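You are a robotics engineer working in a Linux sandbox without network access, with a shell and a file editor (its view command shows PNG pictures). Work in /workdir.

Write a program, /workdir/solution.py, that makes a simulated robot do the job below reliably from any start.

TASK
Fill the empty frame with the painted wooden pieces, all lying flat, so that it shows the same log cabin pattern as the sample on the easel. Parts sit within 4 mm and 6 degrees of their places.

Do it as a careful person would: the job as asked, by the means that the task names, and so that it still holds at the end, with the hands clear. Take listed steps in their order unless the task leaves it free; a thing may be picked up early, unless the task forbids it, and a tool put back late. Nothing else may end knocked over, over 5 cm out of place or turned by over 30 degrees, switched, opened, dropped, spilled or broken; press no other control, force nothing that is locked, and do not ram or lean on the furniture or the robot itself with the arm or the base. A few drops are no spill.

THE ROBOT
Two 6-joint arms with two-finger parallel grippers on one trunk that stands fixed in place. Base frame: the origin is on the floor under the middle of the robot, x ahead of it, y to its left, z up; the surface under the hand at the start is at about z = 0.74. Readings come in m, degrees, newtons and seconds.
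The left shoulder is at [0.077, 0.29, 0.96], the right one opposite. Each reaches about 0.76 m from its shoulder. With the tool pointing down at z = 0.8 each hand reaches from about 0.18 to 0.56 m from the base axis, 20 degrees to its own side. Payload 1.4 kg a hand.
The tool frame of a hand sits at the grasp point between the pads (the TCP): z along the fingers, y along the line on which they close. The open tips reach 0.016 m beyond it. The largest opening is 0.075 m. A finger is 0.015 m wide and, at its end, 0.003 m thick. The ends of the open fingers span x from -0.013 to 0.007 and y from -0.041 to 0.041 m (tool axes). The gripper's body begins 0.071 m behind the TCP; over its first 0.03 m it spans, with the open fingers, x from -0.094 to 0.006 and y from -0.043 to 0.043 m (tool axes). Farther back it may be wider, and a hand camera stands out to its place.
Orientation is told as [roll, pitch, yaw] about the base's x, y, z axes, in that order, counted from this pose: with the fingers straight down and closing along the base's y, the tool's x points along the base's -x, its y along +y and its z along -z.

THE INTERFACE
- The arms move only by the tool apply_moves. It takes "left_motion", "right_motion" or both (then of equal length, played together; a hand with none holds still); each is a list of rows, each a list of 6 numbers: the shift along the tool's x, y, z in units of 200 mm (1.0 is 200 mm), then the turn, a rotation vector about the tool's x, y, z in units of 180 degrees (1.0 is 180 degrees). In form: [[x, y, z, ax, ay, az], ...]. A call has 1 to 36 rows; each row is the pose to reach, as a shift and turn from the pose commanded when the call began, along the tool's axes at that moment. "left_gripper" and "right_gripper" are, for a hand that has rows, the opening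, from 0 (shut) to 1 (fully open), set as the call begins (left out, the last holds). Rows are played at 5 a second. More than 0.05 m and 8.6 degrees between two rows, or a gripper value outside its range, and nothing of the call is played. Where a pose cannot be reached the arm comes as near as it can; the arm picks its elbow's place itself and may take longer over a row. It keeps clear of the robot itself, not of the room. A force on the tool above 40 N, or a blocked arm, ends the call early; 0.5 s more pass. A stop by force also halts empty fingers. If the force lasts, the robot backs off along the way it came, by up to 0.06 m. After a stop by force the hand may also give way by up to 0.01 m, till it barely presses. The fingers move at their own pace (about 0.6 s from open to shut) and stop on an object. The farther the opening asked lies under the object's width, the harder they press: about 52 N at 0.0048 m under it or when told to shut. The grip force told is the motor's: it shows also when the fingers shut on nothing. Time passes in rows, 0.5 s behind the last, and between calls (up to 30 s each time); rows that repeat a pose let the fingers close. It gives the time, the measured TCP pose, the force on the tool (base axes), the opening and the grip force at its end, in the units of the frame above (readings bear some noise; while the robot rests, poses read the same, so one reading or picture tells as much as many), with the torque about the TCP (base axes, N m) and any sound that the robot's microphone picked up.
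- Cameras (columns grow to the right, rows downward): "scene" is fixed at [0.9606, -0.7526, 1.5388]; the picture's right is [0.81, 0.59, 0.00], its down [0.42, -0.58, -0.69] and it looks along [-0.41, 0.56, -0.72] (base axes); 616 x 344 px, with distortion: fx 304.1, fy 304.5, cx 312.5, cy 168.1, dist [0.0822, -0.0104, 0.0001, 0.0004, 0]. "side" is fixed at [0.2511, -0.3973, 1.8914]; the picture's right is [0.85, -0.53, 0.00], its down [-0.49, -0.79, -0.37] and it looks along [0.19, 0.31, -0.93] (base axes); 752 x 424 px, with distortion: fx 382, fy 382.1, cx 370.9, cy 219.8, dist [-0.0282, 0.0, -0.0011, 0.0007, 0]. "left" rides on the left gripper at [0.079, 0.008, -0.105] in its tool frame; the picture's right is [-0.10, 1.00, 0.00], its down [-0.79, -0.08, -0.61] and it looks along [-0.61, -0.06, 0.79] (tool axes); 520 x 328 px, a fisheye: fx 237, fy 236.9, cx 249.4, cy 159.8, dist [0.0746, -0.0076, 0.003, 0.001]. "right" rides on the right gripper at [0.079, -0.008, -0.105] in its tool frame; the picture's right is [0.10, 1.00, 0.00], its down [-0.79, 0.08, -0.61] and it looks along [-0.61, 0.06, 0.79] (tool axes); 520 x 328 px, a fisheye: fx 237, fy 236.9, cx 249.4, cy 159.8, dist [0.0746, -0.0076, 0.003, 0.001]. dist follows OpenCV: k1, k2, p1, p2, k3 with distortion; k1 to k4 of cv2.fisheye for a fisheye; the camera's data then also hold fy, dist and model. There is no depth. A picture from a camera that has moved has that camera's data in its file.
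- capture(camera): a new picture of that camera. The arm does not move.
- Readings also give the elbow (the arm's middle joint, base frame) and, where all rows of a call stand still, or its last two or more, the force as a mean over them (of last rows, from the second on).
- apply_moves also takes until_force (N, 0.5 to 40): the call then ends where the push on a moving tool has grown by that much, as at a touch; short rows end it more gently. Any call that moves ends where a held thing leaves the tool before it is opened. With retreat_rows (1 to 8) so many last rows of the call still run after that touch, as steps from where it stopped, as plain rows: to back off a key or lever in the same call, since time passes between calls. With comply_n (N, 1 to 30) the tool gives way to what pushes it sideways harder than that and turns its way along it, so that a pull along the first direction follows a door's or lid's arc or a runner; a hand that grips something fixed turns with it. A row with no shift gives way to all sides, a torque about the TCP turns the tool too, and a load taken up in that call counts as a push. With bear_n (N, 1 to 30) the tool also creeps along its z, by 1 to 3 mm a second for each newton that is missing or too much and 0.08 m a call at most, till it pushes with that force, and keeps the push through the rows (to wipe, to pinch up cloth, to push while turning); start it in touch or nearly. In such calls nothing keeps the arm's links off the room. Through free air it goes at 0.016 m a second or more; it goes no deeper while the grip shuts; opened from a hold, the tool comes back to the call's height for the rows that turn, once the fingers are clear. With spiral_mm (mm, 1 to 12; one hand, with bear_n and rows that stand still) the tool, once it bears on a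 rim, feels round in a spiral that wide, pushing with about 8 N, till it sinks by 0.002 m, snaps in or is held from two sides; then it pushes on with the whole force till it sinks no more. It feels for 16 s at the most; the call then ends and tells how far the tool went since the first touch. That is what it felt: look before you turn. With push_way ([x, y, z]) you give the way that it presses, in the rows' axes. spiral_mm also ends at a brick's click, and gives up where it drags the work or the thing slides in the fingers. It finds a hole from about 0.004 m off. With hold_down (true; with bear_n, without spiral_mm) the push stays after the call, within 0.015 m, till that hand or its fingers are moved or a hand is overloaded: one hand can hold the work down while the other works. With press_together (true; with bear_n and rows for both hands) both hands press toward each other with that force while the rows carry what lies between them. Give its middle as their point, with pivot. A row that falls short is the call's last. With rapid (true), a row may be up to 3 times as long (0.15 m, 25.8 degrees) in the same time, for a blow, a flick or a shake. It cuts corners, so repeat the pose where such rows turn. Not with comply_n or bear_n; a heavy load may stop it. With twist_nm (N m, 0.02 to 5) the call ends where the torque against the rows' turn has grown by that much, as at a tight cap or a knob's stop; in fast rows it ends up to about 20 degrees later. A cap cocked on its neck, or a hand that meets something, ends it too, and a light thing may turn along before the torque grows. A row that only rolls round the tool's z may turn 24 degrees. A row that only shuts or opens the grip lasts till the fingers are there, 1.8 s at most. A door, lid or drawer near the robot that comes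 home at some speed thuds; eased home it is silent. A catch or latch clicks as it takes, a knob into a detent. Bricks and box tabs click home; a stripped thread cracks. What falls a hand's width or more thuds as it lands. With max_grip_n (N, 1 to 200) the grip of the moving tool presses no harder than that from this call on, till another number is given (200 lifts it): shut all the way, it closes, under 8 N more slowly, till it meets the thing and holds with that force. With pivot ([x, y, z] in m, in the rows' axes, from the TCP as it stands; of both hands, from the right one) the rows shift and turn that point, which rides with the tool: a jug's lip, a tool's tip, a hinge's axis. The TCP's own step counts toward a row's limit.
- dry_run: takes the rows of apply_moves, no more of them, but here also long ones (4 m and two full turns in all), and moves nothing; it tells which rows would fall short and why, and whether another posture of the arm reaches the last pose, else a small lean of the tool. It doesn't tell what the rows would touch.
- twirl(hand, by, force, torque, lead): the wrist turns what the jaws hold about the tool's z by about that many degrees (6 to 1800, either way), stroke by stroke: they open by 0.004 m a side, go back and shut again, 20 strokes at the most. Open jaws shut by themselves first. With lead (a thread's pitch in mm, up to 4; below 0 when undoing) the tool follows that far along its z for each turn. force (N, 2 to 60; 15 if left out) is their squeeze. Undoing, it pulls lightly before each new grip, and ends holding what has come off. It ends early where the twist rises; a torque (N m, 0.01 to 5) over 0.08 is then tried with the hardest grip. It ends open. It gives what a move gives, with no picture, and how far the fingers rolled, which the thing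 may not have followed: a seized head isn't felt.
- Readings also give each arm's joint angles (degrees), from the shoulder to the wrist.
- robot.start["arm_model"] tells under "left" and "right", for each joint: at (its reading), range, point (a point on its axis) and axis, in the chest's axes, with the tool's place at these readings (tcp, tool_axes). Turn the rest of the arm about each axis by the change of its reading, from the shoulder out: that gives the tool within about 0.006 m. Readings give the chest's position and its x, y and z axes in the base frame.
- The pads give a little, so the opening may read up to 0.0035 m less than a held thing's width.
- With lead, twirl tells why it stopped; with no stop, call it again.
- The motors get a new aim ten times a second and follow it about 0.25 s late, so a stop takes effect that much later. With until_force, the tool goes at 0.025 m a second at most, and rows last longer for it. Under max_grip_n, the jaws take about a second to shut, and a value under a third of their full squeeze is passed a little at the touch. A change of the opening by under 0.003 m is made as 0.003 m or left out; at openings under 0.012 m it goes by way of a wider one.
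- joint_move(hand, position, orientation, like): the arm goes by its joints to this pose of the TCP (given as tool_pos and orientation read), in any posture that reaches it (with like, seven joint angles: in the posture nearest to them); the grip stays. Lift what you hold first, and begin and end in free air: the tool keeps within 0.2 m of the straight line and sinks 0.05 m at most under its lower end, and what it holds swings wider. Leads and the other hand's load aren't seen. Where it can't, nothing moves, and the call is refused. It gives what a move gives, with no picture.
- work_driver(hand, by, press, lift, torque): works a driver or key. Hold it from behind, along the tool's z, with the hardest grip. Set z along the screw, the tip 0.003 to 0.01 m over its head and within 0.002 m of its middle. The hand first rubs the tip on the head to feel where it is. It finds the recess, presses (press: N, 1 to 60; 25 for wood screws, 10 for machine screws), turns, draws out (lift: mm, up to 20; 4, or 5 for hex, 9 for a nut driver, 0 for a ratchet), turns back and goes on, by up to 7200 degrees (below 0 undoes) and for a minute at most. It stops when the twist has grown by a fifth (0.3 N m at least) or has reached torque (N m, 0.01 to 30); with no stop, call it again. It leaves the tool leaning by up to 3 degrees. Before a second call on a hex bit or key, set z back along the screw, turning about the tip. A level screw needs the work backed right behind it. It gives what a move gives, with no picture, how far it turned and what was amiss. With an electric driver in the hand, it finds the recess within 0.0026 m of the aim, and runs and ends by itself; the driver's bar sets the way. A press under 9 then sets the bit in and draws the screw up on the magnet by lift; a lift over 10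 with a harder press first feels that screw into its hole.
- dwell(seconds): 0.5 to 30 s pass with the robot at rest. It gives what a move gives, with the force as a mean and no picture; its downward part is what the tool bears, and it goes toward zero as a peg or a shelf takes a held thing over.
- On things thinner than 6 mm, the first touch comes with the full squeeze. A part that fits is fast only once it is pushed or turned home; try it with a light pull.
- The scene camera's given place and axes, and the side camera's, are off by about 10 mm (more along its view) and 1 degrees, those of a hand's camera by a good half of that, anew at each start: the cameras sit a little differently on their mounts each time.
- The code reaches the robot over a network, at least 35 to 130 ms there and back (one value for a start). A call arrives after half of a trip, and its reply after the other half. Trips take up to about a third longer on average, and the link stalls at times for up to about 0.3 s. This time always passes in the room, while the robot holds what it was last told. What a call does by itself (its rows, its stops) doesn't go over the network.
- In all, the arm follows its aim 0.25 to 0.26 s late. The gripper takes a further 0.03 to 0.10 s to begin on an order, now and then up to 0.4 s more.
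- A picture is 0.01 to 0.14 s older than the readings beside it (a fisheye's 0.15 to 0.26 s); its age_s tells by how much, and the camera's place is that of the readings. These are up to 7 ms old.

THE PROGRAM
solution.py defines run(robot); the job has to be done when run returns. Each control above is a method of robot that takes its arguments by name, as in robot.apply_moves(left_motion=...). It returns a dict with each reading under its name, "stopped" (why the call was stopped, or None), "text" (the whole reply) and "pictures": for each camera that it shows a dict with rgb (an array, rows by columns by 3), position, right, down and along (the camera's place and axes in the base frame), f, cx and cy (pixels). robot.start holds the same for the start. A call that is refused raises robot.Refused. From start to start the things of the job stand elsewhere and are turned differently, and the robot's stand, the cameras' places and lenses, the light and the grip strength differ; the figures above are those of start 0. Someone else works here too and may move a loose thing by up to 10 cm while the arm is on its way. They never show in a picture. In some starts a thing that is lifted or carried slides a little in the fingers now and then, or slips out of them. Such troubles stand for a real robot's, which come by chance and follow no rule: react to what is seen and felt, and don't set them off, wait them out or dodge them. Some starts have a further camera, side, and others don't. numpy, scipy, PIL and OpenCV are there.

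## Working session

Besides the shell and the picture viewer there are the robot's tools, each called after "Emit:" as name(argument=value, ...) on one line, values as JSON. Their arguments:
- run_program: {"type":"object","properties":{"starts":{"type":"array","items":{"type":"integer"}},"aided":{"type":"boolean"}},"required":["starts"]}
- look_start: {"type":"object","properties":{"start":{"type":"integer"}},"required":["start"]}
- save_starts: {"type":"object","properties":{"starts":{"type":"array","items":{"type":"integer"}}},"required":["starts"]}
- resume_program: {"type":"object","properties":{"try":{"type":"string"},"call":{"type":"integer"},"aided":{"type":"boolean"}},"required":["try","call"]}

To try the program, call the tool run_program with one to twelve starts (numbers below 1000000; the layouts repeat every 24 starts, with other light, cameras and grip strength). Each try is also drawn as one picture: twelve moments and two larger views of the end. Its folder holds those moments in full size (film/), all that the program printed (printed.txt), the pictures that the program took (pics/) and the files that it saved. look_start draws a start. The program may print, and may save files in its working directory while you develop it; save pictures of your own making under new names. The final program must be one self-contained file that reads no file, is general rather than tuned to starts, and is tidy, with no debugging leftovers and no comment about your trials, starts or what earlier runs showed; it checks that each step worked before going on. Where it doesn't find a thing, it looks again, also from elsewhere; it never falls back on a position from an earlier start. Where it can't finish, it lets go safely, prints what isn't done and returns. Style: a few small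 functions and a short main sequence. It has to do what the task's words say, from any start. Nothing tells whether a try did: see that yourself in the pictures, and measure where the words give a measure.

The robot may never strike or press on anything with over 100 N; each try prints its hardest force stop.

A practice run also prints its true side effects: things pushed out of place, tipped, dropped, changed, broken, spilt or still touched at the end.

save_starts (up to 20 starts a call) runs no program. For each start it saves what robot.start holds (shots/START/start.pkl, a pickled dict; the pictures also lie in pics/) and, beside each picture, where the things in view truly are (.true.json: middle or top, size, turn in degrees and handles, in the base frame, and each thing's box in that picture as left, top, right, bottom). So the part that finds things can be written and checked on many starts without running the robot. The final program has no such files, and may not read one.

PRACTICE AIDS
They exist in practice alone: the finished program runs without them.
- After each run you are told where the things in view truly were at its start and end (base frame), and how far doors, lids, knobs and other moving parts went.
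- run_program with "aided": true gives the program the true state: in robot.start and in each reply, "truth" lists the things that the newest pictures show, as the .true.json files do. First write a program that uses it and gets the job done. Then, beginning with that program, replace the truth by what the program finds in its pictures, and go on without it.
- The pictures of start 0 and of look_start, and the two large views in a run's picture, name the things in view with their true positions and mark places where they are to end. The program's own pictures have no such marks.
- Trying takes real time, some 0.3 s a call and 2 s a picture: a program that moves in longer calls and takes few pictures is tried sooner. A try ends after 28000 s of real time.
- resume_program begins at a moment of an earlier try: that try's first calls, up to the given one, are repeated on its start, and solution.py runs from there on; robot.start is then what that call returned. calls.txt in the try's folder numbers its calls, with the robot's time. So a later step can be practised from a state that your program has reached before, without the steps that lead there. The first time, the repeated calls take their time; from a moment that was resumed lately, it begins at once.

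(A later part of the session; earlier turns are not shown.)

```bash
cd /workdir && cat src/e_world.py src/f_survey.py
```

```text
# ---------------------------------------------------------------- tracking

# How far a body may be from its estimate: x, y, z, roll, pitch and yaw.
LYING = np.array([4 * MM, 4 * MM, 0.1 * MM, 0.1 * DEG, 0.1 * DEG, 4 * DEG])
LOOSE = np.array([3 * MM, 3 * MM, 4 * MM, 8 * DEG, 4 * DEG, 3 * DEG])
HELD = np.array([3 * MM, 0.3 * MM, 1.5 * MM, 0.5 * DEG, 2 * DEG, 0.3 * DEG])
SWELL = 0.1


def best_of(score, mean, spread, rng, count=120, rounds=4):
    """Maximise a score by drawing ever closer round the best guesses."""
    for _ in range(rounds):
        guesses = mean + spread * rng.normal(size=(count, len(mean)))
        guesses[0] = mean
        scores = score(guesses)
        best = guesses[np.argsort(-scores, kind="stable")[:8]]
        mean, spread = best[0], 0.3 * spread + 0.7 * best.std(0)
    return mean, scores.max()


class World:
    """Kalman filter over the arms' errors and the poses of the frame and the pieces."""

    def __init__(self, robot):
        self.robot, self.rng = robot, np.random.default_rng(0)
        self.frame, self.pieces = make_frame(), make_pieces()
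        self.bodies = [self.frame] + self.pieces
        self.state = np.zeros(48 + 6 * len(self.bodies))
        self.cov = np.diag(np.r_[ARM_DOUBT, ARM_DOUBT, np.tile(LYING, len(self.bodies))] ** 2)
        self.arms = [Arm(robot, side, self.state[n:n + 24]) for side, n in (("right", 0), ("left", 24))]
        for n, arm in enumerate(self.arms):
            arm.index = 24 * n + np.arange(24)
        for n, body in enumerate(self.bodies):
            body.number, body.index = n, 48 + 6 * n + np.arange(6)
        self.edges = np.concatenate([body.edges for body in self.bodies])
        self.owner = np.concatenate([[body.number] * len(body.edges) for body in self.bodies])
        self.easel, self.table, self.eye = [], None, Z

    def origin(self, parent, state=None):
        """The axes that a body's pose is told in."""
        state = self.state if state is None else state
        if parent is None:
            return np.eye(3), np.zeros(3)
        if parent is self.frame:
            return self.pose(parent, state)
        R, p = parent.tool(error=state[..., parent.index])
        return R @ DOWN, p

    def local(self, body, state=None):
        state = self.state if state is None else state
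        return euler(state[..., body.index[3:]]), state[..., body.index[:3]]

    def pose(self, body, state=None):
        return chain(self.origin(body.parent, state), self.local(body, state))

    def put(self, body, pose, doubt, parent=None):
        """Start tracking a body afresh from this pose."""
        R, p = chain(invert(self.origin(parent)), pose)
        body.parent, body.known, body.play = parent, True, doubt
        self.state[body.index] = np.r_[p, angles_of(R)]
        self.cov[body.index] = self.cov[:, body.index] = 0
        self.stir(body, doubt)

    def stir(self, body, doubt):
        self.cov[body.index, body.index] += doubt**2

    def lose(self, piece):
        """Forget where a piece is, but for a hint where to look."""
        self.put(piece, self.pose(piece), LOOSE)
        piece.known = False

    def flatten(self, piece):
        """Take a piece that is nearly flat on the table, or on the frame's floor, to be quite flat."""
        flat = np.array([(FLOOR if piece.parent else TABLE) + STRIP / 2, 0, 0])
        if abs(flat - self.state[piece.index[2:5]]) @ [1, *piece.half[1::-1]] < 3.5 * MM:
            jacobian = np.eye(len(self.state))[piece.index[2:5]]
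            self.cov = self.correct(self.state.copy(), self.cov, jacobian, flat - jacobian @ self.state, LYING[2:5] ** -2)
            piece.play = LYING
        return piece.play is LYING

    def seated(self):
        return [piece for piece in self.pieces if piece.parent is self.frame]

    def boxes(self, without=()):
        """Axes, centre and half size of every box that the known things consist of."""
        return self.easel + [(R, p + R @ centre, half) for body in self.bodies if body.known and body not in without
                             for R, p in [self.pose(body)] for centre, half in body.boxes]

    def clearance(self, points, margins=0.0, boxes=None):
        """For each set of points, its least distance from the boxes."""
        least = np.full(points.shape[:-2], 1.0)
        middle = points.mean(-2)
        span = norm(points - middle[..., None, :]).max(-1)
        for R, centre, half in boxes:
            near = norm(middle - centre) < span + norm(half) + 0.04
            gaps = abs((points[near] - centre) @ R) - half
            gaps = norm(np.maximum(gaps, 0)) + np.minimum(gaps.max(-1), 0)
            least[near] = np.minimum(least[near], (gaps - margins).min(-1))
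        return least

    def covered(self, points, eye):
        """Which points lie behind something, seen from the eye."""
        R, centre, half = map(np.array, zip(*self.boxes()))
        start = unapply(R, eye - centre)
        way = np.einsum("bji,mj->mbi", R, points - eye) + 1e-12
        near, far = (-np.sign(way) * half - start) / way, (np.sign(way) * half - start) / way
        return ((near.max(-1) < np.minimum(far.min(-1), 1 - 1 * MM / norm(way))) & (far.min(-1) > 0)).any(1)

    def match(self, view, body, poses, labels):
        """How well each pose explains the paint in the picture."""
        eye_R, eye = view.arm.camera(view.q)
        R, p = chain(self.origin(body.parent), (euler(poses[:, 3:]), poses[:, :3]))
        local_eye = unapply(R, eye - p)
        point, _, outward, normal, extra = body.edges[body.edges[:, 3, 2] > 0].transpose(1, 0, 2)
        side_shown = local_eye @ outward.T > (point * outward).sum(1)
        outside = point + 3 * MM * outward - 2 * body.half * normal * side_shown[..., None]
        inside, paint = point - 3 * MM * outward, np.full(len(point), body.paint)
        share = extra[:, 0] / extra[:, 0].sum()
        counts = share * ((point * outward).sum(1) > 0)
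        if body is self.frame:
            for piece in self.seated():
                marks = chain(self.local(piece), (np.eye(3), (np.linspace(-0.8, 0.8, 6)[:, None] * X + Z) * piece.half))[1]
                inside, paint, share = np.r_[inside, marks], np.r_[paint, [piece.paint] * 6], np.r_[share, [0.02] * 6]
        within, beyond = (view.at(view.pixels((points - local_eye[:, None]) @ (R.transpose(0, 2, 1) @ eye_R)), labels)
                          for points in (inside, outside))
        shown = (within != HIDDEN) @ share
        return 2 * (within == paint) @ share - shown - (beyond == body.paint) @ counts

    def labels_without(self, view, pieces):
        """The picture's labels with the sample and these pieces painted out."""
        labels = view.labels.copy()
        for R, p, half in self.easel[:1] + [(*self.pose(piece), piece.half) for piece in pieces]:
            view.hide(labels, p + SIGNS * half @ R.T)
        return labels

    def guess(self, view, body, mean, spread):
        """The pose near this one that best explains the paint."""
        labels = self.labels_without(view, [piece for piece in self.pieces if piece is not body and piece.known
                                            and (piece.paint == body.paint or piece.parent is view.arm)])
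        return best_of(lambda poses: self.match(view, body, poses, labels)
                       - 0.02 * norm((poses - mean) / spread), mean, spread, self.rng)

    def edge_pixels(self, view, states, rows, points):
        eye_R, eye = view.arm.camera(view.q, states[:, view.arm.index])
        pixels = np.zeros((len(states), len(rows), 2))
        for number in np.unique(self.owner[rows]):
            R, p = self.pose(self.bodies[number], states)
            mine = self.owner[rows] == number
            pixels[:, mine] = view.pixels((points[mine] @ R.transpose(0, 2, 1) + (p - eye)[:, None]) @ eye_R)
        return pixels

    def edges_in_sight(self, view, bodies):
        """Edge samples of these bodies that the camera sees."""
        rows, eye = [np.zeros(0, int)], view.arm.camera(view.q)[1]
        for body in bodies:
            R, p = self.pose(body)
            point, _, outward, normal, extra = body.edges.transpose(1, 0, 2)
            rim, inner = p + point @ R.T, p + (point - outward * extra[:, 1:2]) @ R.T
            good = (((eye - rim) * (normal @ R.T)).sum(1) > 0) & (view.at(view.project(rim)) != HIDDEN)
            good &= view.at(view.project(inner)) != HIDDEN
            good[good] = ~self.covered(inner[good], eye) & ~self.covered(rim[good], eye)
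            rows.append(np.flatnonzero(self.owner == body.number)[good])
        return np.concatenate(rows)

    def correct(self, prior, cov, jacobian, residual, weight):
        """One Gauss-Newton step of the filter; gives the covariance that results."""
        weighted = jacobian.T * weight
        cov = np.linalg.solve(np.eye(len(prior)) + cov @ (weighted @ jacobian), cov)
        self.state[:] = prior + cov @ (weighted @ (residual + jacobian @ (self.state - prior)))
        return (cov + cov.T) / 2

    def align(self, view, bodies, prior, cov, reaches):
        """Fit the state to the edges in the picture; gives its covariance and notes how well each body fits."""
        rows, result = self.edges_in_sight(view, bodies), cov
        point, tangent, outward, _, extra = self.edges[rows].transpose(1, 0, 2)
        moves = np.zeros((37, len(prior)))
        moves[1 + np.arange(30), np.r_[view.arm.index, self.frame.index]] = 1e-6
        moves[31:, self.pieces[0].index[0]:] = 1e-6 * np.tile(np.eye(6), len(self.pieces))
        clear = agree = np.zeros(len(rows), bool)
        for reach in reaches if len(rows) else ():
            pixels = self.edge_pixels(view, self.state + moves, rows, point)
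            inner, ahead = (self.edge_pixels(view, self.state[None], rows, points)[0]
                            for points in (point - outward * extra[:, 1:2], point + 1e-4 * tangent))
            normal = (ahead - pixels[0])[:, ::-1] * [1, -1]
            normal /= norm(normal)[:, None]
            room = ((pixels[0] - inner) * normal).sum(1)
            normal *= np.where(room < 0, -1, 1)[:, None]
            found, strength = view.find_edges(pixels[0], inner, normal, reach)
            slopes = ((pixels[1:] - pixels[0]) * normal).sum(2).T / 1e-6
            jacobian = np.zeros((len(rows), len(prior)))
            jacobian[np.arange(len(rows))[:, None], 48 + 6 * self.owner[rows, None] + np.arange(6)] = slopes[:, 30:]
            jacobian[:, np.r_[view.arm.index, self.frame.index]] = slopes[:, :30]
            offset, start = ((found - pixels[0]) * normal).sum(1) + SWELL, self.state.copy()
            clear, residual = abs(room) > 1.8, offset
            for _ in range(2):
                weight = 3 * clear * extra[:, 0] * np.clip(strength / 20 - 0.1, 0, 1) / (1 + (residual / (0.3 * reach)) ** 2)
                result = self.correct(prior, cov, jacobian, residual, weight)
                residual = offset - jacobian @ (self.state - start)
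            agree = np.clip(strength / 8 - 0.3, 0, 1) * (abs(residual) < 1)
        for body in bodies:
            share = extra[:, 0] * clear * (self.owner[rows] == body.number)
            body.shown, body.fit = share.sum(), share @ agree / (share.sum() + 1)
        return result

    def align_alone(self, view, bodies, reaches=(7, 5, 3, 2)):
        """Fit each of these bodies by itself, leaving all else as it is."""
        doubt = np.zeros(len(self.state))
        for body in bodies:
            doubt[body.index] = body.play**2
        self.align(view, bodies, self.state.copy(), np.diag(doubt), reaches)

    def recover(self, view, body, mean):
        """Try a pose found by the paint, and the frame a wall's width off; keep what the edges bear out best."""
        pose = self.state[body.index]
        guess, score = self.guess(view, body, mean, 2 * body.play)
        trials, best = [guess] * int(score > 0.3), (body.fit + 0.08, body.fit, body.shown, pose)
        if body is self.frame and body.shown > 18:
            trials += [pose + np.r_[turn @ X, 0, 0, 0] * (FRAME_OUT - FRAME_IN) for turn in euler(pose[3:]) @ body.flips]
        for trial in trials:
            self.state[body.index] = trial
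            self.align_alone(view, [body], (4, 3, 2))
            if body.fit > best[0]:
                best = body.fit, body.fit, body.shown, self.state[body.index]
        _, body.fit, body.shown, self.state[body.index] = best
        self.stir(body, abs(best[3] - pose))

    def in_range(self, view, body):
        way = view.arm.camera(view.q)[1] - self.pose(body)[1]
        return body.known and norm(way) < 0.5 and way[2] > 0.35 * norm(way)

    def absorb(self, view):
        """Bring the filter up to date with one picture."""
        arm = view.arm
        passing, keep = arm.index[6:12], np.exp(-abs(view.q - arm.q_seen) / (15 * DEG))
        self.state[passing] *= keep
        self.cov[passing] *= keep[:, None]
        self.cov[:, passing] *= keep
        self.cov[passing, passing] += (1 - keep**2) * ARM_DOUBT[6:12] ** 2
        arm.q_seen, prior, self.eye = view.q, self.state.copy(), arm.camera(view.q)[1]
        view.label()
        for body in self.bodies:
            body.shown = body.fit = 0.0
        for group in ([self.frame], self.pieces):
            group = [body for body in group if self.in_range(view, body)]
            self.align_alone(view, group)
            for body in group:
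                if body.shown > 4 and body.fit < (0.8 if body is self.frame else 0.65):
                    self.recover(view, body, prior[body.index])
        for body in self.bodies:
            body.seen = body.shown > 4 and body.fit > 0.45
            if not body.seen:
                self.state[body.index] = prior[body.index]
        seen = [body for body in self.bodies if body.seen]
        alone, fits = self.state.copy(), [body.fit for body in seen]
        cov = self.align(view, seen, prior, self.cov, (3, 3, 2))
        moved = [body for body, fit in zip(seen, fits) if body.fit < 0.7 * fit and fit > 0.65]
        if moved:
            for body in moved:
                self.stir(body, abs(alone - prior)[body.index] + 0.3 * body.play)
            self.state[:] = alone
            cov = self.align(view, seen, prior, self.cov, (3, 3, 2))
        self.cov = cov


# ---------------------------------------------------------------- the first survey

# Bearing, radius, height, tilt, lean and turn of the tool.
STATIONS = [(-55, 0.25, 0.96, -10, 0, 0), (-35, 0.4, 0.92, 0, 15, -40), (15, 0.35, 1.0, 10, 0, -100),
            (25, 0.4, 0.96, 10, 0, -75), (0, 0.35, 0.96, 20, -20, -20), (-10, 0.25, 0.94, -10, 0, 0),
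            (45, 0.33, 0.93, 0, 0, 0), (20, 0.35, 0.96, 20, 20, 20), (-5, 0.3, 1.0, 10, -15, 40),
            (-5, 0.4, 1.0, 30, 0, 75), (-35, 0.35, 1.0, 10, 0, 100)]
PARKED = (-60, 0.28, 0.98, 0, 0, 0)
TABLE_TINT = np.array([1.0, 0.72, 0.46])
CELL = 3 * MM
CELLS = grid(np.arange(-0.1, 1.0, CELL), np.arange(-1.0, 0.9, CELL))
MAP_SHAPE = len(np.arange(-0.1, 1.0, CELL)), -1


def balance_colours(arm, views):
    """Scale the camera's channels so that the table gets its usual tint."""
    pixels = np.concatenate([view.rgb[:200:4, 100:420:4].reshape(-1, 3) for view in views]).astype(float)
    warmth = pixels[:, 0] - pixels[:, 2]
    arm.balance = np.float32(TABLE_TINT / np.median(pixels[warmth > 0.6 * np.percentile(warmth, 97)], axis=0))


def calibrate_fingers(world, arm, views):
    found, prior = fingertip_pixels(views), world.state.copy()
    for _ in range(3):
        R, p = arm.mount(arm.error + np.r_[np.zeros((1, 24)), 1e-6 * np.eye(24)])
        pixels = views[0].pixels((fingertips(views[0].opening) - p[:, None]) @ R).reshape(25, 4)
        jacobian = np.zeros((4, len(prior)))
        jacobian[:, arm.index] = (pixels[1:] - pixels[0]).T / 1e-6
        cov = world.correct(prior, world.cov, jacobian, found.ravel() - pixels[0], np.ones(4))
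    world.cov = cov


def calibrate_roughly(world, views):
    """Adjust the arms until patches of the same paint coincide between the pictures."""
    blobs = [[(paint, pixels) for paint in range(DARK) if paint != WHITE for pixels in view.patches(paint)] for view in views]
    centres = [np.array([pixels.mean(0) for _, pixels in found]).reshape(-1, 2) for found in blobs]
    source, colour = np.array([(n, colour) for n, found in enumerate(blobs) for colour, _ in found]).T
    first, second = np.nonzero((colour[:, None] == colour) & (source[:, None] < source))
    prior = world.state.copy()
    for scale in np.geomspace(0.06, 0.005, 16):
        errors = world.state[:48] + np.r_[np.zeros((1, 48)), 1e-6 * np.eye(48)]
        spots = np.concatenate([view.on_plane(pixels, TABLE + 0.6 * STRIP, errors[:, view.arm.index])
                                for view, pixels in zip(views, centres)], axis=1)[..., :2]
        near = norm(spots[0] - np.array([views[n].arm.base[:2] for n in source])) < 0.85
        gaps = spots[:, first] - spots[:, second]
        weight = near[first] * near[second] / (1 + (norm(gaps[0]) / scale) ** 2) ** 2 / scale**2
        jacobian = np.zeros((2 * len(first), len(prior)))
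        jacobian[:, :48] = (gaps[1:] - gaps[0]).reshape(48, -1).T / 1e-6
        world.correct(prior, world.cov, jacobian, -gaps[0].ravel(), np.repeat(weight, 2))


def paint_map(views, height):
    """For each cell of a level plane, the share of the pictures that show each label there."""
    votes = np.zeros((len(CELLS), HIDDEN + 1), np.float32)
    points = np.c_[CELLS, np.full(len(CELLS), height)]
    for view in views:
        way = view.arm.camera(view.q)[1] - points
        weight = (way[:, 2] / norm(way)) ** 2 / norm(way)
        cells = np.flatnonzero(weight > 0.2)
        votes[cells, view.at(view.project(points[cells]))] += weight[cells]
    return (votes[:, :HIDDEN] / (votes[:, :HIDDEN].sum(1, keepdims=True) + 0.2)).reshape(*MAP_SHAPE, HIDDEN)


def find_table(shares):
    """Distance of each cell from the table's edge."""
    bare = cv2.morphologyEx(np.uint8(shares[..., OTHER] > 0.6), cv2.MORPH_OPEN, np.ones((7, 7)))
    _, patches, stats, _ = cv2.connectedComponentsWithStats(bare)
    hull = cv2.convexHull(cv2.findNonZero(np.uint8(patches == 1 + stats[1:, 4].argmax())))
    return CELL * cv2.distanceTransform(cv2.fillConvexPoly(0 * bare, hull, 1), cv2.DIST_L2, 3)


def find_sample(world, views):
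    """Pose of the sample on its easel, from the rings of paint round its red square."""
    marks = [(piece.slot[0] + slot_half(piece) * step * np.eye(2)[piece.slot[1]], piece.paint)
             for piece in world.pieces for step in (-0.7, 0, 0.7)]
    points, colours = np.array([[*xy, 0] for xy, _ in marks]), np.array([colour for _, colour in marks])

    def score(poses):
        R = rot(2, poses[:, 3]) @ rot(1, -poses[:, 4])
        spots = poses[:, None, :3] + points @ R.transpose(0, 2, 1)
        return np.mean([view.at(view.project(spots)) == colours for view in views], axis=(0, 2))

    guesses = []
    for view in views:
        count, _, stats, centres = cv2.connectedComponentsWithStats(np.uint8(view.labels == 0))
        for spot in view.on_plane(centres[1:][stats[1:, 4] > 40], TABLE + 0.108):
            guesses += [[*spot, yaw, 59 * DEG] for yaw in np.arange(-80, 81, 20) * DEG]
    guesses = np.array(guesses)
    pose, fit = best_of(score, guesses[score(guesses).argmax()], np.array([0.01, 0.01, 0.01, 0.15, 0.05]), world.rng, 80, 7)
    return pose if fit > 0.05 else None


def find_frame(world, shares, facing):
    """The frame is a dark square with table all round it."""
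    dark, cells = shares[..., DARK] - shares[..., OTHER], np.arange(-45, 46) * CELL
    best = -np.inf
    for yaw in facing + np.arange(-45, 45, 3) * DEG:
        extent = abs(grid(cells, cells) @ rot(2, yaw)[:2, :2]).max(1).reshape(91, 91)
        inside, ring = extent < FRAME_OUT, abs(extent - FRAME_OUT - 0.01) < 0.01
        response = cv2.filter2D(dark, -1, np.float32(inside / inside.sum() - ring / ring.sum())) * (world.table > 0.05)
        if response.max() > best:
            best, pose = response.max(), (rot(2, yaw), np.r_[CELLS[response.argmax()], TABLE + FRAME_HEIGHT / 2])
    if best > 1:
        world.put(world.frame, pose, LYING)


def rectangle(points):
    """Centre, yaw, length and width of the least rectangle round some points of the table."""
    centre, size, angle = cv2.minAreaRect(np.float32(points[:, :2] / MM))
    return np.r_[np.array(centre) * MM, (angle + 90 * (size[1] > size[0])) * DEG, max(size) * MM, min(size) * MM]


def find_pieces(world, shares):
    """Share out the patches of each paint among the pieces by their sizes."""
    for paint in {piece.paint for piece in world.pieces}:
        count, patches = cv2.connectedComponents(np.uint8((shares[..., paint] > 0.5) & (world.table > 0)))
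        found = np.array([rectangle(CELLS[patches.ravel() == n]) for n in range(1, count)]).reshape(-1, 5)
        pieces = [piece for piece in world.pieces if piece.paint == paint]
        misfit = np.array([norm((found[:, 3:] - 2 * piece.half[:2]) * [1, 0.7]) for piece in pieces])
        for row, column in zip(*linear_sum_assignment(np.minimum(misfit, 22 * MM) ** 2)):
            if misfit[row, column] < 22 * MM:
                world.put(pieces[row], (rot(2, found[column, 2]), np.r_[found[column, :2], TABLE + STRIP / 2]), LYING)


def easel_boxes(sample):
    """The leaning board, and the ledge that it stands on."""
    level, foot = rot(2, sample[3]), np.r_[sample[:2], TABLE]
    board = level @ rot(1, -sample[4])
    return [(board, sample[:3] + board @ [0.015, 0, -0.015], np.array([0.135, 0.112, 0.022])),
            (level, foot + level @ [0.01, 0, 0], np.array([0.085, 0.112, 0.025]))]


def table_margin(world, points):
    """How far points are inside the table's edge."""
    cells = np.clip((points[..., :2] - CELLS[0]) / CELL, 0, np.array(world.table.shape) - 1).astype(int)
    return world.table[cells[..., 0], cells[..., 1]]


def fit_to_patch(world, view, piece, pixels):
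    """Lay a piece over a patch of its paint, flat on the table or propped up; gives how well that fits, and the pose."""
    trials = []
    for lift, play in ((0, LYING), (6 * MM, LOOSE), (13 * MM, LOOSE), (22 * MM, LOOSE)):
        x, y, yaw, length, _ = rectangle(view.on_plane(pixels, TABLE + STRIP + lift))
        if -14 * MM < length - 2 * piece.half[0] < 30 * MM and not any(trial[0] > 1.65 for trial in trials):
            world.put(piece, (rot(2, yaw), np.array([x, y, TABLE + STRIP / 2 + lift])), play)
            world.state[piece.index], score = world.guess(view, piece, world.state[piece.index], 1.5 * play)
            world.align_alone(view, [piece], (5, 3, 2))
            trials.append(((piece.fit + max(score, 0)) * (piece.shown > 7) + 0.12 * (lift == 0), world.pose(piece), play))
    piece.known = False
    return max(trials, key=lambda trial: trial[0], default=(0, None, None))


def discover(world, view, piece):
    """Look for a piece among the patches of its paint, telling it from others of that paint."""
    rivals = [other for other in world.pieces if other.paint == piece.paint and other.parent is None]
    before = {other: (world.pose(other), other.known, other.play) for other in rivals}
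    labels = world.labels_without(view, [other for other in world.seated() if other.paint == piece.paint])
    state, cov, found = world.state.copy(), world.cov.copy(), {}
    for other in rivals:
        other.known = False
    for pixels in view.patches(piece.paint, labels):
        spot = view.on_plane(pixels.mean(0)[None], TABLE + STRIP)
        if (table_margin(world, spot) > 0 and norm(spot - view.arm.camera(view.q)[1]) < 0.5
                and world.clearance(spot[None] + 0.03 * Z, boxes=world.easel) > 0):
            *trial, winner = max(((*fit_to_patch(world, view, other, pixels), other) for other in rivals), key=lambda t: t[0])
            elsewhere = before[winner][1] and winner is not piece and norm(before[winner][0][1] - spot) > 0.03
            if trial[0] > found.get(winner, [1.45 if elsewhere else 1.05])[0]:
                found[winner] = trial
    world.state[:], world.cov = state, cov
    for other in rivals:
        pose, other.known, other.play = before[other]
        if other in found and not (other.known and norm(pose[1] - found[other][1][1]) < 6 * MM):
            world.put(other, *found[other][1:])
        other.seen = other in found
    for other, (_, pose, _) in found.items():
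        if piece not in found and piece.known and norm(before[piece][0][1] - pose[1]) < 0.02:
            world.put(piece, before[other][0], LYING)
            piece.known = before[other][1]
    return piece.seen


def make_map(world, views):
    """Calibrate both arms on the survey's pictures and find the things on the table."""
    for arm in world.arms:
        own = [view for view in views if view.arm is arm]
        balance_colours(arm, own)
        calibrate_fingers(world, arm, own)
        for view in own:
            view.label()
    calibrate_roughly(world, views)
    world.table = find_table(paint_map(views, TABLE))
    world.sample = find_sample(world, views)
    world.easel = easel_boxes(world.sample)
    for view in views:
        view.labels = world.labels_without(view, [])
    shares = paint_map(views, TABLE + 0.9 * STRIP)
    find_frame(world, shares, world.sample[3])
    find_pieces(world, shares)
    cov = world.cov.copy()
    for _ in range(2):
        world.cov = cov.copy()
        for view in views:
            world.absorb(view)
    for piece in world.pieces:
        for view in views:
            if not piece.known:
                discover(world, view, piece)
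```

```bash
cd /workdir && cat src/g_plan.py
```

```text
# ---------------------------------------------------------------- planning

ORDER = [16, 13, 12, 9, 8, 5, 4, 1, 0, 2, 3, 6, 7, 10, 11, 14, 15]
SLACK = FRAME_IN - 5 * STRIP
DEPTH = 9 * MM
SHORTS = np.arange(0, 140, 10) * MM


def pick_of(poses, index):
    return poses[0][index], poses[1][index]


def carried(poses, points):
    """Points given in tool axes, for each pose of the tool."""
    return poses[1][..., None, :] + points @ np.swapaxes(poses[0], -1, -2)


def outline(piece):
    return grid(np.linspace(-1, 1, 13), [-1, 1], [-1]) * piece.half


def room(world, poses, opening, without=(), held=None):
    """How far the hand, and what it holds, stays from the table and the things at each pose."""
    points = np.r_[body_points(), finger_points(opening)]
    if held is not None:
        points = np.r_[points, carried(world.local(held), outline(held)) @ DOWN]
    spots, margins = carried(poses, points), 4 * MM * (np.arange(len(points)) < len(body_points()))
    above = (spots[..., 2] - margins).min(-1) - TABLE
    return np.minimum(world.clearance(spots, margins, world.boxes([*without, held])), above)


def strain(arm, poses):
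    """Cost of working at these poses: it grows near the joints' limits and is infinite beyond."""
    leeway = np.minimum(arm.leeway(*poses), arm.leeway(*shifted(poses, 0.015 * Z)))
    return np.where(leeway > 0, np.maximum(1 - leeway / (20 * DEG), 0) ** 2, np.inf)


def lowest(R, opening):
    """Height of the fingertips' lowest corner over the TCP."""
    return (R[..., 2, :] @ finger_sections(opening)[:, 0].reshape(-1, 3).T).min(-1)


def grip_cost(piece, grip):
    """A grip should be upright and central, with the piece's end in the camera's sight."""
    R, p = grip
    tips, back = p + 0.012 * R[..., 2], -R[..., 0] * [1, 1, 0]
    unseen = (tips * back).sum(-1) / norm(back) + piece.half[0] > 0.074
    return (norm(tips[..., :2]) / 0.08) ** 2 + (R[..., 2, 0] / np.sin(27 * DEG)) ** 2 + 0.5 * unseen


def grasps(piece, rolls=(0,)):
    """Ways to pinch a piece: the tool's poses in its axes, the openings and the costs."""
    length, width = piece.half[:2]
    along, tilt, roll = grid(np.arange(9 * MM - length, length - 8 * MM, 9 * MM),
                             np.array([-20, -10, 0, 10, 20, 30]) * DEG, np.array(rolls) * DEG).T
    R, opening = rot(0, roll) @ rot(1, -tilt) @ DOWN, (2 * width + 10 * MM) / np.cos(roll)
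    tips = np.where(roll == 0, STRIP / 2 - DEPTH, 2.5 * MM - STRIP / 2)
    p = np.c_[along - 0.012 * R[:, 0, 2], -0.016 * R[:, 1, 2], tips - lowest(R, opening[0]) * (roll == 0)]
    for n in np.flatnonzero(roll):
        p[n, 2] -= lowest(R[n], opening[n])
    cost = grip_cost(piece, (R, p)) + abs(roll) / (5 * DEG)
    return (R, p), opening, np.where(opening * abs(np.sin(roll)) < 11.5 * MM, cost, np.inf)


def slot_pose(piece):
    """A piece's place in the frame's axes, packed tight into the far left corner."""
    return rot(2, piece.slot[1] * np.pi / 2), np.r_[piece.slot[0] + SLACK, FLOOR + STRIP / 2]


def placings(world, arm, piece, grips):
    """For each grip the cost of the best way to lay the piece, its flip and how far short of its place."""
    R, p = slot_pose(piece)
    shorts = SHORTS[(SHORTS == 0) | (p[0] - slot_half(piece)[0] - SHORTS > 0.02 - FRAME_IN)]
    flip, short = grid(range(len(piece.flips)), shorts).T
    spots = R @ piece.flips[flip.astype(int)], p + 0.014 * Z - short[:, None] * X
    poses = chain(world.pose(world.frame), spots, (grips[0][:, None], grips[1][:, None]))
    cost = strain(arm, poses) + 3 * (short > 0) + short / 0.03
    fine = np.isfinite(cost)
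    cost[fine] += np.where(world.clearance(carried(pick_of(poses, fine), body_points()), boxes=world.easel) < 6 * MM, np.inf, 0)
    best = cost.argmin(1)
    return cost.min(1), piece.flips[flip[best].astype(int)], short[best]


def laying_costs(world, piece):
    """For each arm and grasp the cost of laying the piece; infinite where it is much worse than need be."""
    grips, _, cost = grasps(piece)
    costs = np.array([cost + placings(world, arm, piece, grips)[0] for arm in world.arms])
    return np.where(costs < costs.min() + 1.8, costs, np.inf)


def plan_pick(world, piece):
    """The best arm, grip and opening: straight for the frame if possible, else for a first move."""
    pose, onward = world.pose(piece), laying_costs(world, piece)
    for rolls in ((0,), (-22, -12, 12, 22)):
        grips, opening, cost = grasps(piece, rolls)
        options = []
        for arm, laying in zip(world.arms, onward):
            for flip in piece.flips:
                turned = chain((flip, np.zeros(3)), grips)
                total = strain(arm, chain(pose, turned)) + (np.minimum(laying, cost / 4 + onward.min() + 2) if len(rolls) == 1 else cost)
                options += [(total[n], arm, pick_of(turned, n), opening[n]) for n in np.flatnonzero(np.isfinite(total))]
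        best = np.inf, None
        for total, arm, grip, width in sorted(options, key=lambda option: option[0]):
            if total >= best[0]:
                break
            gap = room(world, chain(pose, grip), width, [piece])
            if gap > 1 * MM:
                best = min(best, (total + max(0.006 - gap, 0) / 0.003 * (len(rolls) == 1), (arm, grip, width)), key=lambda b: b[0])
        if best[1]:
            return best[1]
    return None


def plan_rest(world, arm, piece, grip):
    """A free spot to put the piece down on, from where it can be taken to the frame."""
    x, y, yaw = grid(np.arange(0.24, 0.62, 0.03), np.arange(-0.6, 0.61, 0.03), np.arange(0, 360, 30) * DEG).T
    spots = rot(2, yaw), np.c_[x, y, np.full(len(x), TABLE + STRIP / 2)]
    cost = strain(arm, chain(spots, grip)) + norm(spots[1][:, :2] - [0.36, 0])
    cost[table_margin(world, spots[1]) < piece.half[0] + 0.03] = np.inf
    spots, cost = pick_of(spots, np.isfinite(cost)), cost[np.isfinite(cost)]
    axis = spots[1][:, None] + np.linspace(-1, 1, 9)[:, None] * piece.half[0] * spots[0][:, None, :, 0]
    gap = world.clearance(axis, piece.half[1], world.boxes([piece]))
    cost += np.where(gap > 0.012, np.maximum(0.035 - gap, 0) / 0.01, np.inf)
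    spots, cost = pick_of(spots, np.isfinite(cost)), cost[np.isfinite(cost)]
    grips, onward = grasps(piece)[0], np.full(len(cost), 20.0)
    for other, laying in zip(world.arms, laying_costs(world, piece)):
        for n in np.argsort(laying)[:8]:
            for flip in piece.flips:
                onward = np.minimum(onward, laying[n] + strain(other, chain(spots, (flip, np.zeros(3)), pick_of(grips, n))))
    for n in np.argsort(cost + onward)[:50]:
        if room(world, shifted(chain(pick_of(spots, n), grip), 8 * MM * Z), 0.045, [piece]) > 4 * MM:
            return pick_of(spots, n)
    return None


def leaning(arm, spot, lean, yaw):
    """Tool axes that are turned by the yaw, then leant to reach out toward the spot."""
    bearing = np.arctan2(*(spot - arm.base)[1::-1])
    return rot(2, bearing) @ rot(1, -lean) @ rot(2, yaw - bearing) @ DOWN


def plan_push(world, piece, spot, way, distance):
    """An arm and a pose of its shut fingers just short of a spot on the piece's side."""
    points, bottom = finger_points(0.0), world.pose(piece)[1][2] - STRIP / 2
    lean, turn, height = grid(np.array([0, 12, 24, 34, 45, 55]) * DEG, np.arange(0, 360, 45) * DEG, np.array([5, 9, 13.5]) * MM).T
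    options = []
    for arm in world.arms:
        R = leaning(arm, spot, lean, np.arctan2(way[1], way[0]) + turn)
        fingers = points @ R.transpose(0, 2, 1)
        rise = height - lowest(R, 0.0)
        ahead = np.where(fingers[..., 2] + rise[:, None] < STRIP + 1 * MM, fingers @ way, -1)
        front = ahead > ahead.max(1, keepdims=True) - 1 * MM
        p = spot - (fingers * front[..., None]).sum(1) / front.sum(1, keepdims=True)
        p[:, 2] = bottom + rise
        start, end = (R, p - 5 * MM * way), (R, p + distance * way)
        cost = strain(arm, start) + strain(arm, end) + lean / (40 * DEG) + height / 0.02 + 0.6 * abs(np.sin(2 * turn))
        for n in np.flatnonzero(np.isfinite(cost)):
            gap = min(room(world, pick_of(start, n), 0.0), room(world, pick_of(end, n), 0.0, [piece]))
            if gap > 1.5 * MM:
                options.append((cost[n] + max(0.004 - gap, 0) / 0.002, arm, (R[n], p[n])))
    return min(options, key=lambda option: option[0])[1:] if options else None


def plan_drag(world, piece):
    """An arm, a pose with its shut fingertips on top of the piece, and a shift that draws it to a better spot."""
    pose, options = world.pose(piece), []
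    lean, turn, along = grid(np.array([0, 15, 30, 40, 48, 56]) * DEG, np.array([-105, -90, -45, 0, 45, 90, 105]) * DEG,
                             np.linspace(-1, 1, 5) * (piece.half[0] - 8 * MM)).T
    for arm in world.arms:
        R = leaning(arm, pose[1], lean, np.arctan2(*(pose[1] - arm.base)[1::-1]) + turn)
        p = carried(pose, along[:, None] * X + STRIP / 2 * Z) - FINGER[0, 0] * R[..., 2] * [1, 1, 0] - lowest(R, 0.0)[:, None] * Z
        cost = 0.5 * strain(arm, (R, p)) + lean / (30 * DEG) + abs(along) / 0.1
        cost[room(world, (R, p), 0.0, [piece]) < 1 * MM] = np.inf
        options += [(cost.min(), arm, pick_of((R, p), cost.argmin()))]
    cost, arm, press = min(options, key=lambda option: option[0])
    bearing, length = grid(np.arange(0, 360, 15) * DEG, [0.03, 0.06, 0.09, 0.12]).T
    shifts = length[:, None] * rot(2, bearing)[..., 0]
    steps = shifts[:, None] * np.linspace(0.2, 1, 5)[:, None]
    sweep = carried(pose, outline(piece) + 4 * MM * Z) + steps[:, :, None]
    fixed = world.clearance(sweep, boxes=world.boxes([other for other in world.pieces if other.parent is None]))
    loose = world.clearance(sweep, boxes=world.boxes([piece]))
    cost += strain(arm, shifted(press, shifts)) + np.maximum(norm((press[1] + shifts - arm.base)[:, :2]) - 0.5, 0) / 0.03
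    cost += length / 0.2 + np.maximum(0.02 - loose[:, -1], 0) / 0.012 + 2 * (loose.min(1) < 1 * MM) + 6 * (fixed.min(1) < 4 * MM)
    cost += 20 * (table_margin(world, sweep[:, -1]).min(1) < 0.02)
    cost += 10 * (room(world, (press[0], press[1] + steps), 0.0, [piece]).min(1) < -3 * MM)
    return (arm, press, shifts[cost.argmin()]) if np.isfinite(cost.min()) else None


def plan_view(world, spot, distance):
    """An arm and a pose from which its camera looks steeply at a spot, and otherwise than the last time."""
    yaw, tilt, extra = grid(np.arange(0, 360, 20) * DEG, np.arange(-45, 31, 15) * DEG, [0, 0.06, 0.14]).T
    R = rot(2, yaw) @ rot(1, -tilt) @ DOWN
    sight, last = R @ [-0.4, 0, 0.917], (spot - world.eye) / norm(spot - world.eye)
    options = []
    for arm in world.arms:
        poses = R, spot - (distance + extra)[:, None] * sight - R @ arm.given_mount[1]
        cost = strain(arm, poses) + 4 * (1 + sight[:, 2]) + extra / 0.1 + 4 * np.maximum(0.55 - norm(sight - last), 0)
        cost += 0.3 * abs(arm.joints(*poses) - arm.q).max(1) + 5 * (room(world, poses, WIDEST) < 0.02)
        options.append((cost.min(), arm, pick_of(poses, cost.argmin())))
    return min(options, key=lambda option: option[0])[1:]
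```

```bash
cd /workdir && cat src/h_act.py dev_tail.py
```

```text
# ---------------------------------------------------------------- looking and moving about

def held_by(world, arm):
    return next((piece for piece in world.pieces if piece.parent is arm), None)


def snapshot(world, arm):
    time.sleep(0.3)
    return View(world.robot.capture(camera=arm.side)["pictures"][arm.side], arm)


def look(world, arm, piece=None):
    """Take in a picture; a piece that is wanted but not where it was is sought in all of it."""
    view = snapshot(world, arm)
    if held_by(world, arm):
        world.stir(held_by(world, arm), 0.3 * HELD)
    world.absorb(view)
    if piece is not None and not piece.seen:
        world.lose(piece)
        discover(world, view, piece)
    return view


def swing(world, arm, goal, opening=None):
    """Go through free air to these joint angles, by a detour if something is in the way."""
    options = []
    for rise, pull in ((0, 0), (0.04, 0.03), (0.08, 0.1), (0.14, 0.18)):
        stops = [arm.q, goal]
        for q in (arm.q, goal) if rise else ():
            R, p = arm.tool(q)
            outward = (p - arm.base) * [1, 1, 0]
            stops.insert(-1, arm.joints(R, p + rise * Z - min(pull, norm(outward) - 0.25) * outward / norm(outward)))
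        path = np.concatenate([np.linspace(first, second, 14) for first, second in zip(stops, stops[1:])])
        gaps = room(world, arm.tool(path), WIDEST, held=held_by(world, arm))
        options.append((min(gaps.min() - min(gaps[0], gaps[-1], 0.02), -3 * MM), -rise, stops))
    return arm.play([*max(options, key=lambda option: option[:2])[2][1:], goal], opening)


def park(world, arm):
    if not arm.parked:
        swing(world, arm, arm.station(*PARKED), None if held_by(world, arm) else WIDEST)
    arm.parked = True


def travel(world, arm, goal, opening=None):
    """Bring one arm to these joint angles, with the other standing aside."""
    park(world, world.arms[arm is world.arms[0]])
    if arm.parked:
        arm.jump(arm.station(*PARKED))
    arm.parked = False
    return swing(world, arm, goal, opening)


def hover(world, arm, pose, height, opening=None):
    return travel(world, arm, arm.joints(*shifted(pose, height * Z)), opening)


def inspect(world, spot, distance, piece=None):
    arm, pose = plan_view(world, spot, distance)
    hover(world, arm, pose, 0.0, WIDEST)
    look(world, arm, piece)


def find(world, piece):
    """Seek a lost piece where it was last, then all over the table."""
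    for distance in (0.2, 0.28, 0.24) if piece.play is not None else ():
        if not piece.known:
            inspect(world, np.r_[world.pose(piece)[1][:2], TABLE], distance, piece)
    for arm in world.arms:
        for station in STATIONS:
            if not piece.known:
                travel(world, arm, arm.station(*station), WIDEST)
                look(world, arm, piece)
    return piece.known


def survey(world):
    """Look over the table with both hands."""
    views = []
    for arm in world.arms:
        arm.jump(arm.station(*PARKED))
    for arm in world.arms:
        for station in STATIONS:
            arm.jump(arm.station(*station))
            views.append(snapshot(world, arm))
        arm.jump(arm.station(*PARKED))
    make_map(world, views)


# ---------------------------------------------------------------- handling the pieces

def holds(arm, piece):
    return abs(arm.opening - 2 * piece.half[1]) < 8 * MM


def carrying(world, arm, piece):
    """Whether the piece is still in the fingers; if not, the hand comes clear and it counts as lost."""
    if piece.parent is arm and holds(arm, piece):
        return True
    world.lose(piece)
    arm.rise(0.03, WIDEST)
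    return False


def approach(world, arm, piece, pose, opening):
    """Come down to a pose that is given in the piece's axes; tells whether the piece stayed where it was."""
    planned = world.pose(piece)
    hover(world, arm, chain(planned, pose), 0.055, WIDEST)
    for height in (0.018, 0.0):
        world.stir(piece, 0.4 * piece.play)
        view = look(world, arm, piece)
        if height and piece.known and piece.parent is None:
            discover(world, view, piece)
        if not piece.known or norm(carried(world.pose(piece), SIGNS * piece.half) - carried(planned, SIGNS * piece.half)).max() > 0.012:
            arm.rise(0.04 if height == 0 else 0.005)
            return False
        arm.glide(shifted(chain(world.pose(piece), pose), height * Z), opening, within=None if height else 1.8 * MM)
    return True


def pick(world, piece, arm, grip, opening):
    """Pinch the piece and lift it; tells whether it is in the hand."""
    if not approach(world, arm, piece, grip, opening):
        return False
    arm.grip(0.0)
    if holds(arm, piece):
        R, p = chain(invert(world.origin(arm)), world.pose(piece))
        roll, pitch, yaw = angles_of(R)
        square = euler(np.array([0, pitch, yaw - wrap(yaw, np.pi / 2)])) if abs(wrap(yaw, np.pi)) < 1 else \
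            euler(np.array([roll, 0, yaw - wrap(yaw, np.pi / 2)]))
        world.put(piece, chain(world.origin(arm), (square, p * [1, 0, 1])), HELD, arm)
        if arm.rise(0.05):
            look(world, arm)
    return carrying(world, arm, piece)


def grip_on(world, piece):
    """The tool's pose in the axes of the piece that it holds."""
    return chain(invert(world.local(piece)), (DOWN, np.zeros(3)))


def let_go(world, arm, piece, landing, parent=None):
    arm.grip(2 * piece.half[1] + 9 * MM)
    world.put(piece, landing, LOOSE, parent)
    arm.rise(0.018)
    arm.rise(0.03, WIDEST)
    look(world, arm, piece)
    world.flatten(piece)


def rest(world, arm, piece, spot):
    """Put the piece down on the table for another grasp."""
    hover(world, arm, chain(spot, grip_on(world, piece)), 0.05)
    if carrying(world, arm, piece):
        look(world, arm)
        pose = chain(spot, grip_on(world, piece))
        arm.glide(shifted(pose, max(2 * MM, TABLE + 2 * MM - pose[1][2] - lowest(pose[0], 0.03)) * Z))
        let_go(world, arm, piece, spot)


def jostle(world):
    world.stir(world.frame, 0.5 * LYING * [1, 1, 0, 0, 0, 0.5])
    for piece in world.seated():
        world.stir(piece, 0.2 * LYING)


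def seat(world, arm, piece, flip, short):
    """Lower the piece beside its neighbours, slide it against them and let it drop the last bit."""
    turn, place = slot_pose(piece)
    turn, place, first = turn @ flip, place - short * X, not world.seated()

    def tool_for(gap, lift, pitch=0.0):
        grip = grip_on(world, piece)
        flat = chain((turn, place), grip)
        least = (FRAME_HEIGHT / 2 if first else FLOOR + STRIP) + 1.2 * MM - flat[1][2] - lowest(flat[0], STRIP)
        shift = [-gap * (short == 0), -gap, max(least, lift)]
        return chain(world.pose(world.frame), (rot(1, pitch) @ turn, place + shift), grip)

    walled_in = (place[:2] - slot_half(piece)).min() < 0.01 - FRAME_IN
    slide, pitch = (8.5 * MM, 3.3 * DEG) if first else (11 * MM * walled_in, 0.0)
    hover(world, arm, tool_for(5 * MM, 0.055, pitch), 0.0)
    for lift, within in ((0.024, None), (slide, 2 * MM)):
        if not carrying(world, arm, piece):
            return
        look(world, arm)
        arm.glide(tool_for(5 * MM, lift, pitch), within=within)
    if carrying(world, arm, piece):
        arm.glide(tool_for(-2 * MM, slide, pitch), speed=0.015, within=2.7 * MM, free=False)
        if first:
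            arm.glide(tool_for(-2 * MM, 3 * MM), speed=0.015, free=False)
        jostle(world)
        let_go(world, arm, piece, chain(world.pose(world.frame), (turn, place)), world.frame)


def fetch(world, piece, plan):
    """Take the piece to its place, or to a spot from where that can be done."""
    arm, start = plan[0], world.pose(piece)
    if pick(world, piece, *plan):
        grip = grip_on(world, piece)
        cost, flip, short = (column[0] for column in placings(world, arm, piece, (grip[0][None], grip[1][None])))
        depth = STRIP / 2 - grip[1][2] - lowest(grip[0], STRIP)
        sound = piece.seen and 4 * MM < depth < 13 * MM and abs(grip[0][2, 1]) < 0.1 and -grip[0][2, 2] > np.cos(34 * DEG)
        if sound and cost + grip_cost(piece, grip) < laying_costs(world, piece).min() + 2.6:
            seat(world, arm, piece, flip, short)
        else:
            rest(world, arm, piece, plan_rest(world, arm, piece, grip) or start)


def drag(world, piece):
    """Draw a piece that cannot be pinched nearer, or into the open, with the fingertips on its top."""
    plan = plan_drag(world, piece)
    if plan is None:
        return False
    arm, press, shift = plan
    press = chain(invert(world.pose(piece)), press)
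    if approach(world, arm, piece, shifted(press, 3 * MM * Z), 0.0):
        press = shifted(chain(world.pose(piece), press), -5 * MM * Z)
        arm.glide(press, speed=0.02, free=False)
        arm.glide(shifted(press, shift), speed=0.05, free=False)
        arm.rise(0.025)
        arm.rise(0.04, WIDEST)
        world.put(piece, shifted(world.pose(piece), shift), LOOSE)
        look(world, arm, piece)
        world.flatten(piece)
    return True


def gaps_of(world, piece):
    """How far each end of a piece is from its place, and the piece's axes, both in the frame's axes."""
    (R, p), (turn, place) = chain(invert(world.pose(world.frame)), world.pose(piece)), slot_pose(piece)
    R = max((R @ flip for flip in piece.flips), key=lambda R: R[:, 0] @ turn[:, 0])
    return place - p + np.outer([-1, 1], (turn - R)[:, 0]) * piece.half[0], R


def nudge(world, piece):
    """Push a piece in the frame toward its place with the shut fingers."""
    gaps, R = gaps_of(world, piece)
    along, across = piece.slot[1], 1 - piece.slot[1]
    sideways = gaps[:, across]
    if sideways.max() > min(gaps[:, along].mean(), 3 * MM):
        share = 0.6 * np.clip(np.diff(sideways)[0] / (0.25 * abs(sideways).sum() + 2 * MM), -1, 1)
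        axis, gap = across, np.interp(share, [-1, 1], sideways)
        offset = share * piece.half[0] * R[:, 0] - piece.half[1] * R[:, 1] * np.sign(R[across, 1])
    else:
        axis, gap, offset = along, gaps[:, along].mean(), -piece.half[0] * R[:, 0]
    distance, turn = min(max(gap, 0) + 2.5 * MM, 0.04), world.pose(world.frame)[0]
    way = turn[:, axis]
    plan = plan_push(world, piece, world.pose(piece)[1] + turn @ offset, way, distance)
    if plan is None:
        return False
    arm, pose = plan[0], chain(invert(world.pose(piece)), plan[1])
    if approach(world, arm, piece, chain(invert(world.pose(piece)), shifted(plan[1], -5 * MM * way)), 0.0):
        arm.glide(shifted(chain(world.pose(piece), pose), distance * way), speed=0.025, within=2.5 * MM, free=False)
        arm.glide(shifted(arm.tool(), 0.02 * Z - 8 * MM * way), free=False)
        jostle(world)
        world.put(piece, shifted(world.pose(piece), min(distance, gap) * way), LOOSE, world.frame)
        arm.rise(0.03, WIDEST)
        look(world, arm, piece)
        world.flatten(piece)
    return True


# ---------------------------------------------------------------- the job

def in_place(world, piece, tolerance):
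    gaps = gaps_of(world, piece)[0][:, :2]
    return piece.parent is world.frame and piece.play is LYING and -3.5 * MM < gaps.min() and gaps.max() < tolerance


def pushable(world, piece):
    """Whether a piece lies in the frame so that pushes toward the far left corner bring it home."""
    gaps, R = gaps_of(world, piece)
    return (gaps[:, :2].min() > -3.5 * MM and gaps[:, 1].max() < 0.025 and gaps[:, 2].min() > -0.012
            and R[piece.slot[1], 0] > np.cos(25 * DEG) and abs(slot_pose(piece)[1][0] - gaps[:, 0].mean()) < FRAME_IN)


def lay(world, piece, tolerance):
    """Work on one piece until it is seen to lie flat in its place."""
    failures, doubted = 0, False
    for _ in range(24):
        if not piece.known and not find(world, piece):
            return False
        if piece.parent is None and pushable(world, piece):
            world.put(piece, world.pose(piece), LOOSE, world.frame)
            world.flatten(piece)
        if in_place(world, piece, tolerance):
            return True
        if piece.parent is world.frame and not doubted and gaps_of(world, piece)[0].max() < 0.01:
            inspect(world, world.pose(piece)[1], 0.19, piece)
            world.flatten(piece)
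            doubted = True
            continue
        doubted = False
        if piece.parent is world.frame and pushable(world, piece) and nudge(world, piece):
            continue
        if piece.parent is world.frame:
            world.put(piece, world.pose(piece), LOOSE)
        plan = plan_pick(world, piece) if failures % 3 < 2 else None
        if plan:
            fetch(world, piece, plan)
        elif not drag(world, piece):
            return False
        failures += not piece.known or plan is None
    return False


def run(robot):
    world = World(robot)
    survey(world)
    for piece in world.pieces:
        find(world, piece)
    for rank, number in enumerate(ORDER):
        if not lay(world, world.pieces[number], 2.2 * MM):
            print("Not done: the", world.pieces[number])
            break
    for arm in world.arms:
        park(world, arm)


# ---- development hooks
import pickle, os, traceback
np.set_printoptions(precision=1, suppress=True, linewidth=200)
os.makedirs("dbg", exist_ok=True)
_N = {"look": 0, "calls": 0}
_LOG = open("log.txt", "w", buffering=1)
def say(*a): print(f"[c{_N['calls']} l{_N['look']}]", *a, file=_LOG)
def _snap(w):
    name = lambda p: None if p is None else "frame" if p is w.frame else p.side
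    return dict(state=w.state.copy(), cov=w.cov.astype(np.float32), b=[(name(b.parent), b.known, getattr(b, "play", None)) for b in w.bodies],
                arms=[(a.q.copy(), a.q_seen.copy(), a.opening, a.balance, a.friction.copy(), a.sag.copy(), a.aim) for a in w.arms])
_absorb = World.absorb
def _absorb2(w, view):
    if not getattr(w, "live", False): return _absorb(w, view)
    _N["look"] += 1; before = _snap(w); t = time.process_time(); r = _absorb(w, view)
    pickle.dump(dict(before=before, after=_snap(w), side=view.arm.side, q=view.q, opening=view.opening, png=cv2.imencode(".png", view.rgb)[1], lens=(view.focal, view.centre, view.lens),
                     seen=[b.seen for b in w.bodies], fit=[b.fit for b in w.bodies]), open(f"dbg/{_N['look']:03d}.pkl", "wb"))
    h = held_by(w, view.arm); f = w.state[w.frame.index]
    say("  look", view.arm.side[0], "%.2fs" % (time.process_time() - t), "frame", w.frame.seen * 1, "%.2f" % w.frame.fit, f[:2] / MM, "%.1f" % (f[5] / DEG),
        *(("held", h.seen * 1, "%.2f" % h.fit, w.state[h.index[:3]] / MM, w.state[h.index[3:]] / DEG) if h else ()))
    return r
World.absorb = _absorb2
_make_map = make_map
def make_map(w, views):
    _make_map(w, views); w.live = True
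    pickle.dump(dict(sample=w.sample, table=w.table.astype(np.float16), mounts=[a.given_mount for a in w.arms], snap=_snap(w),
                     views=[(v.arm.side, v.q, v.opening, cv2.imencode(".png", v.rgb)[1], (v.focal, v.centre, v.lens)) for v in views]), open("dbg/map.pkl", "wb"))
    say("map: missing", [str(p) for p in w.bodies[1:] if not p.known])
_glide = Arm.glide
def _glide2(a, pose, *k, **kw):
    p0 = a.tool()[1]; _N["target"] = a.joints(*pose), kw.get("free", True); r = _glide(a, pose, *k, **kw); R, p = a.tool(); _N["target"] = None
    say("    glide", (pose[1] - p0) / MM, "miss", (p - pose[1]) / MM, Rotation.from_matrix(R @ pose[0].T).as_rotvec() / DEG, "dq", np.round((a.q - a.joints(*pose)) / DEG, 2).tolist(), "" if r else "STOPPED")
    return r
Arm.glide = _glide2
_play = Arm.play; _G = open("glides.pkl", "wb")
def _play2(a, aims, *k):
    q0, a0 = a.q.copy(), a.aim.copy(); r = _play(a, aims, *k); t = _N.get("target")
    pickle.dump((a.side, q0, a0, np.array(aims), a.q.copy(), t, a.opening, r), _G); _G.flush(); return r
Arm.play = _play2
def _trace(name):
    f = globals()[name]
    def g(w, *a, **k):
        if name == "find" and a[0].known: return True
        ps = [x for x in a if isinstance(x, Body)]; ar = [x.side for x in a if isinstance(x, Arm)]
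        say(name, *ar, *map(str, ps), *(["tilt %.0f roll %.0f along %.0f" % (np.arcsin(a[2][0][0, 2]) / DEG, np.arcsin(a[2][0][1, 2]) / DEG, a[2][1][0] / MM)] if name == "pick" else ["short %.0f" % (a[3] / MM)] if name == "seat" else []))
        r = f(w, *a, **k)
        say(" ->", name, r, *(("gaps", (gaps_of(w, ps[0])[0] / MM).ravel(), "roll %.1f fit %.2f" % (w.state[ps[0].index[3]] / DEG, ps[0].fit)) if ps and ps[0].parent is w.frame else ()))
        return r
    globals()[name] = g
for _n in TRACE if "TRACE" in globals() else ("pick", "rest", "seat", "nudge", "lay", "drag", "find", "inspect"):
    if _n in globals(): _trace(_n)
class _Counted:
    def __init__(s, r): s._r = r
    def __getattr__(s, n):
        f = getattr(s._r, n)
        if n in ("start", "Refused"): return f
        def g(**k):
            _N["calls"] += 1; r = f(**k); _N["t"] = r.get("time_s", _N.get("t"))
            if r.get("stopped"): say("STOP", r["stopped"])
            if n == "apply_moves" and any(x.endswith("gripper") and k[x] == 0 for x in k): say("    shut", [r[h + "_gripper_width"] for h in ("left", "right")])
            return r
        return g
_run = run
def run(robot):
    try: _run(_Counted(robot))
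    except Exception: say(traceback.format_exc()); print(traceback.format_exc()[-600:])
    say("end t", _N.get("t"), "cpu %.0f" % time.process_time())
```

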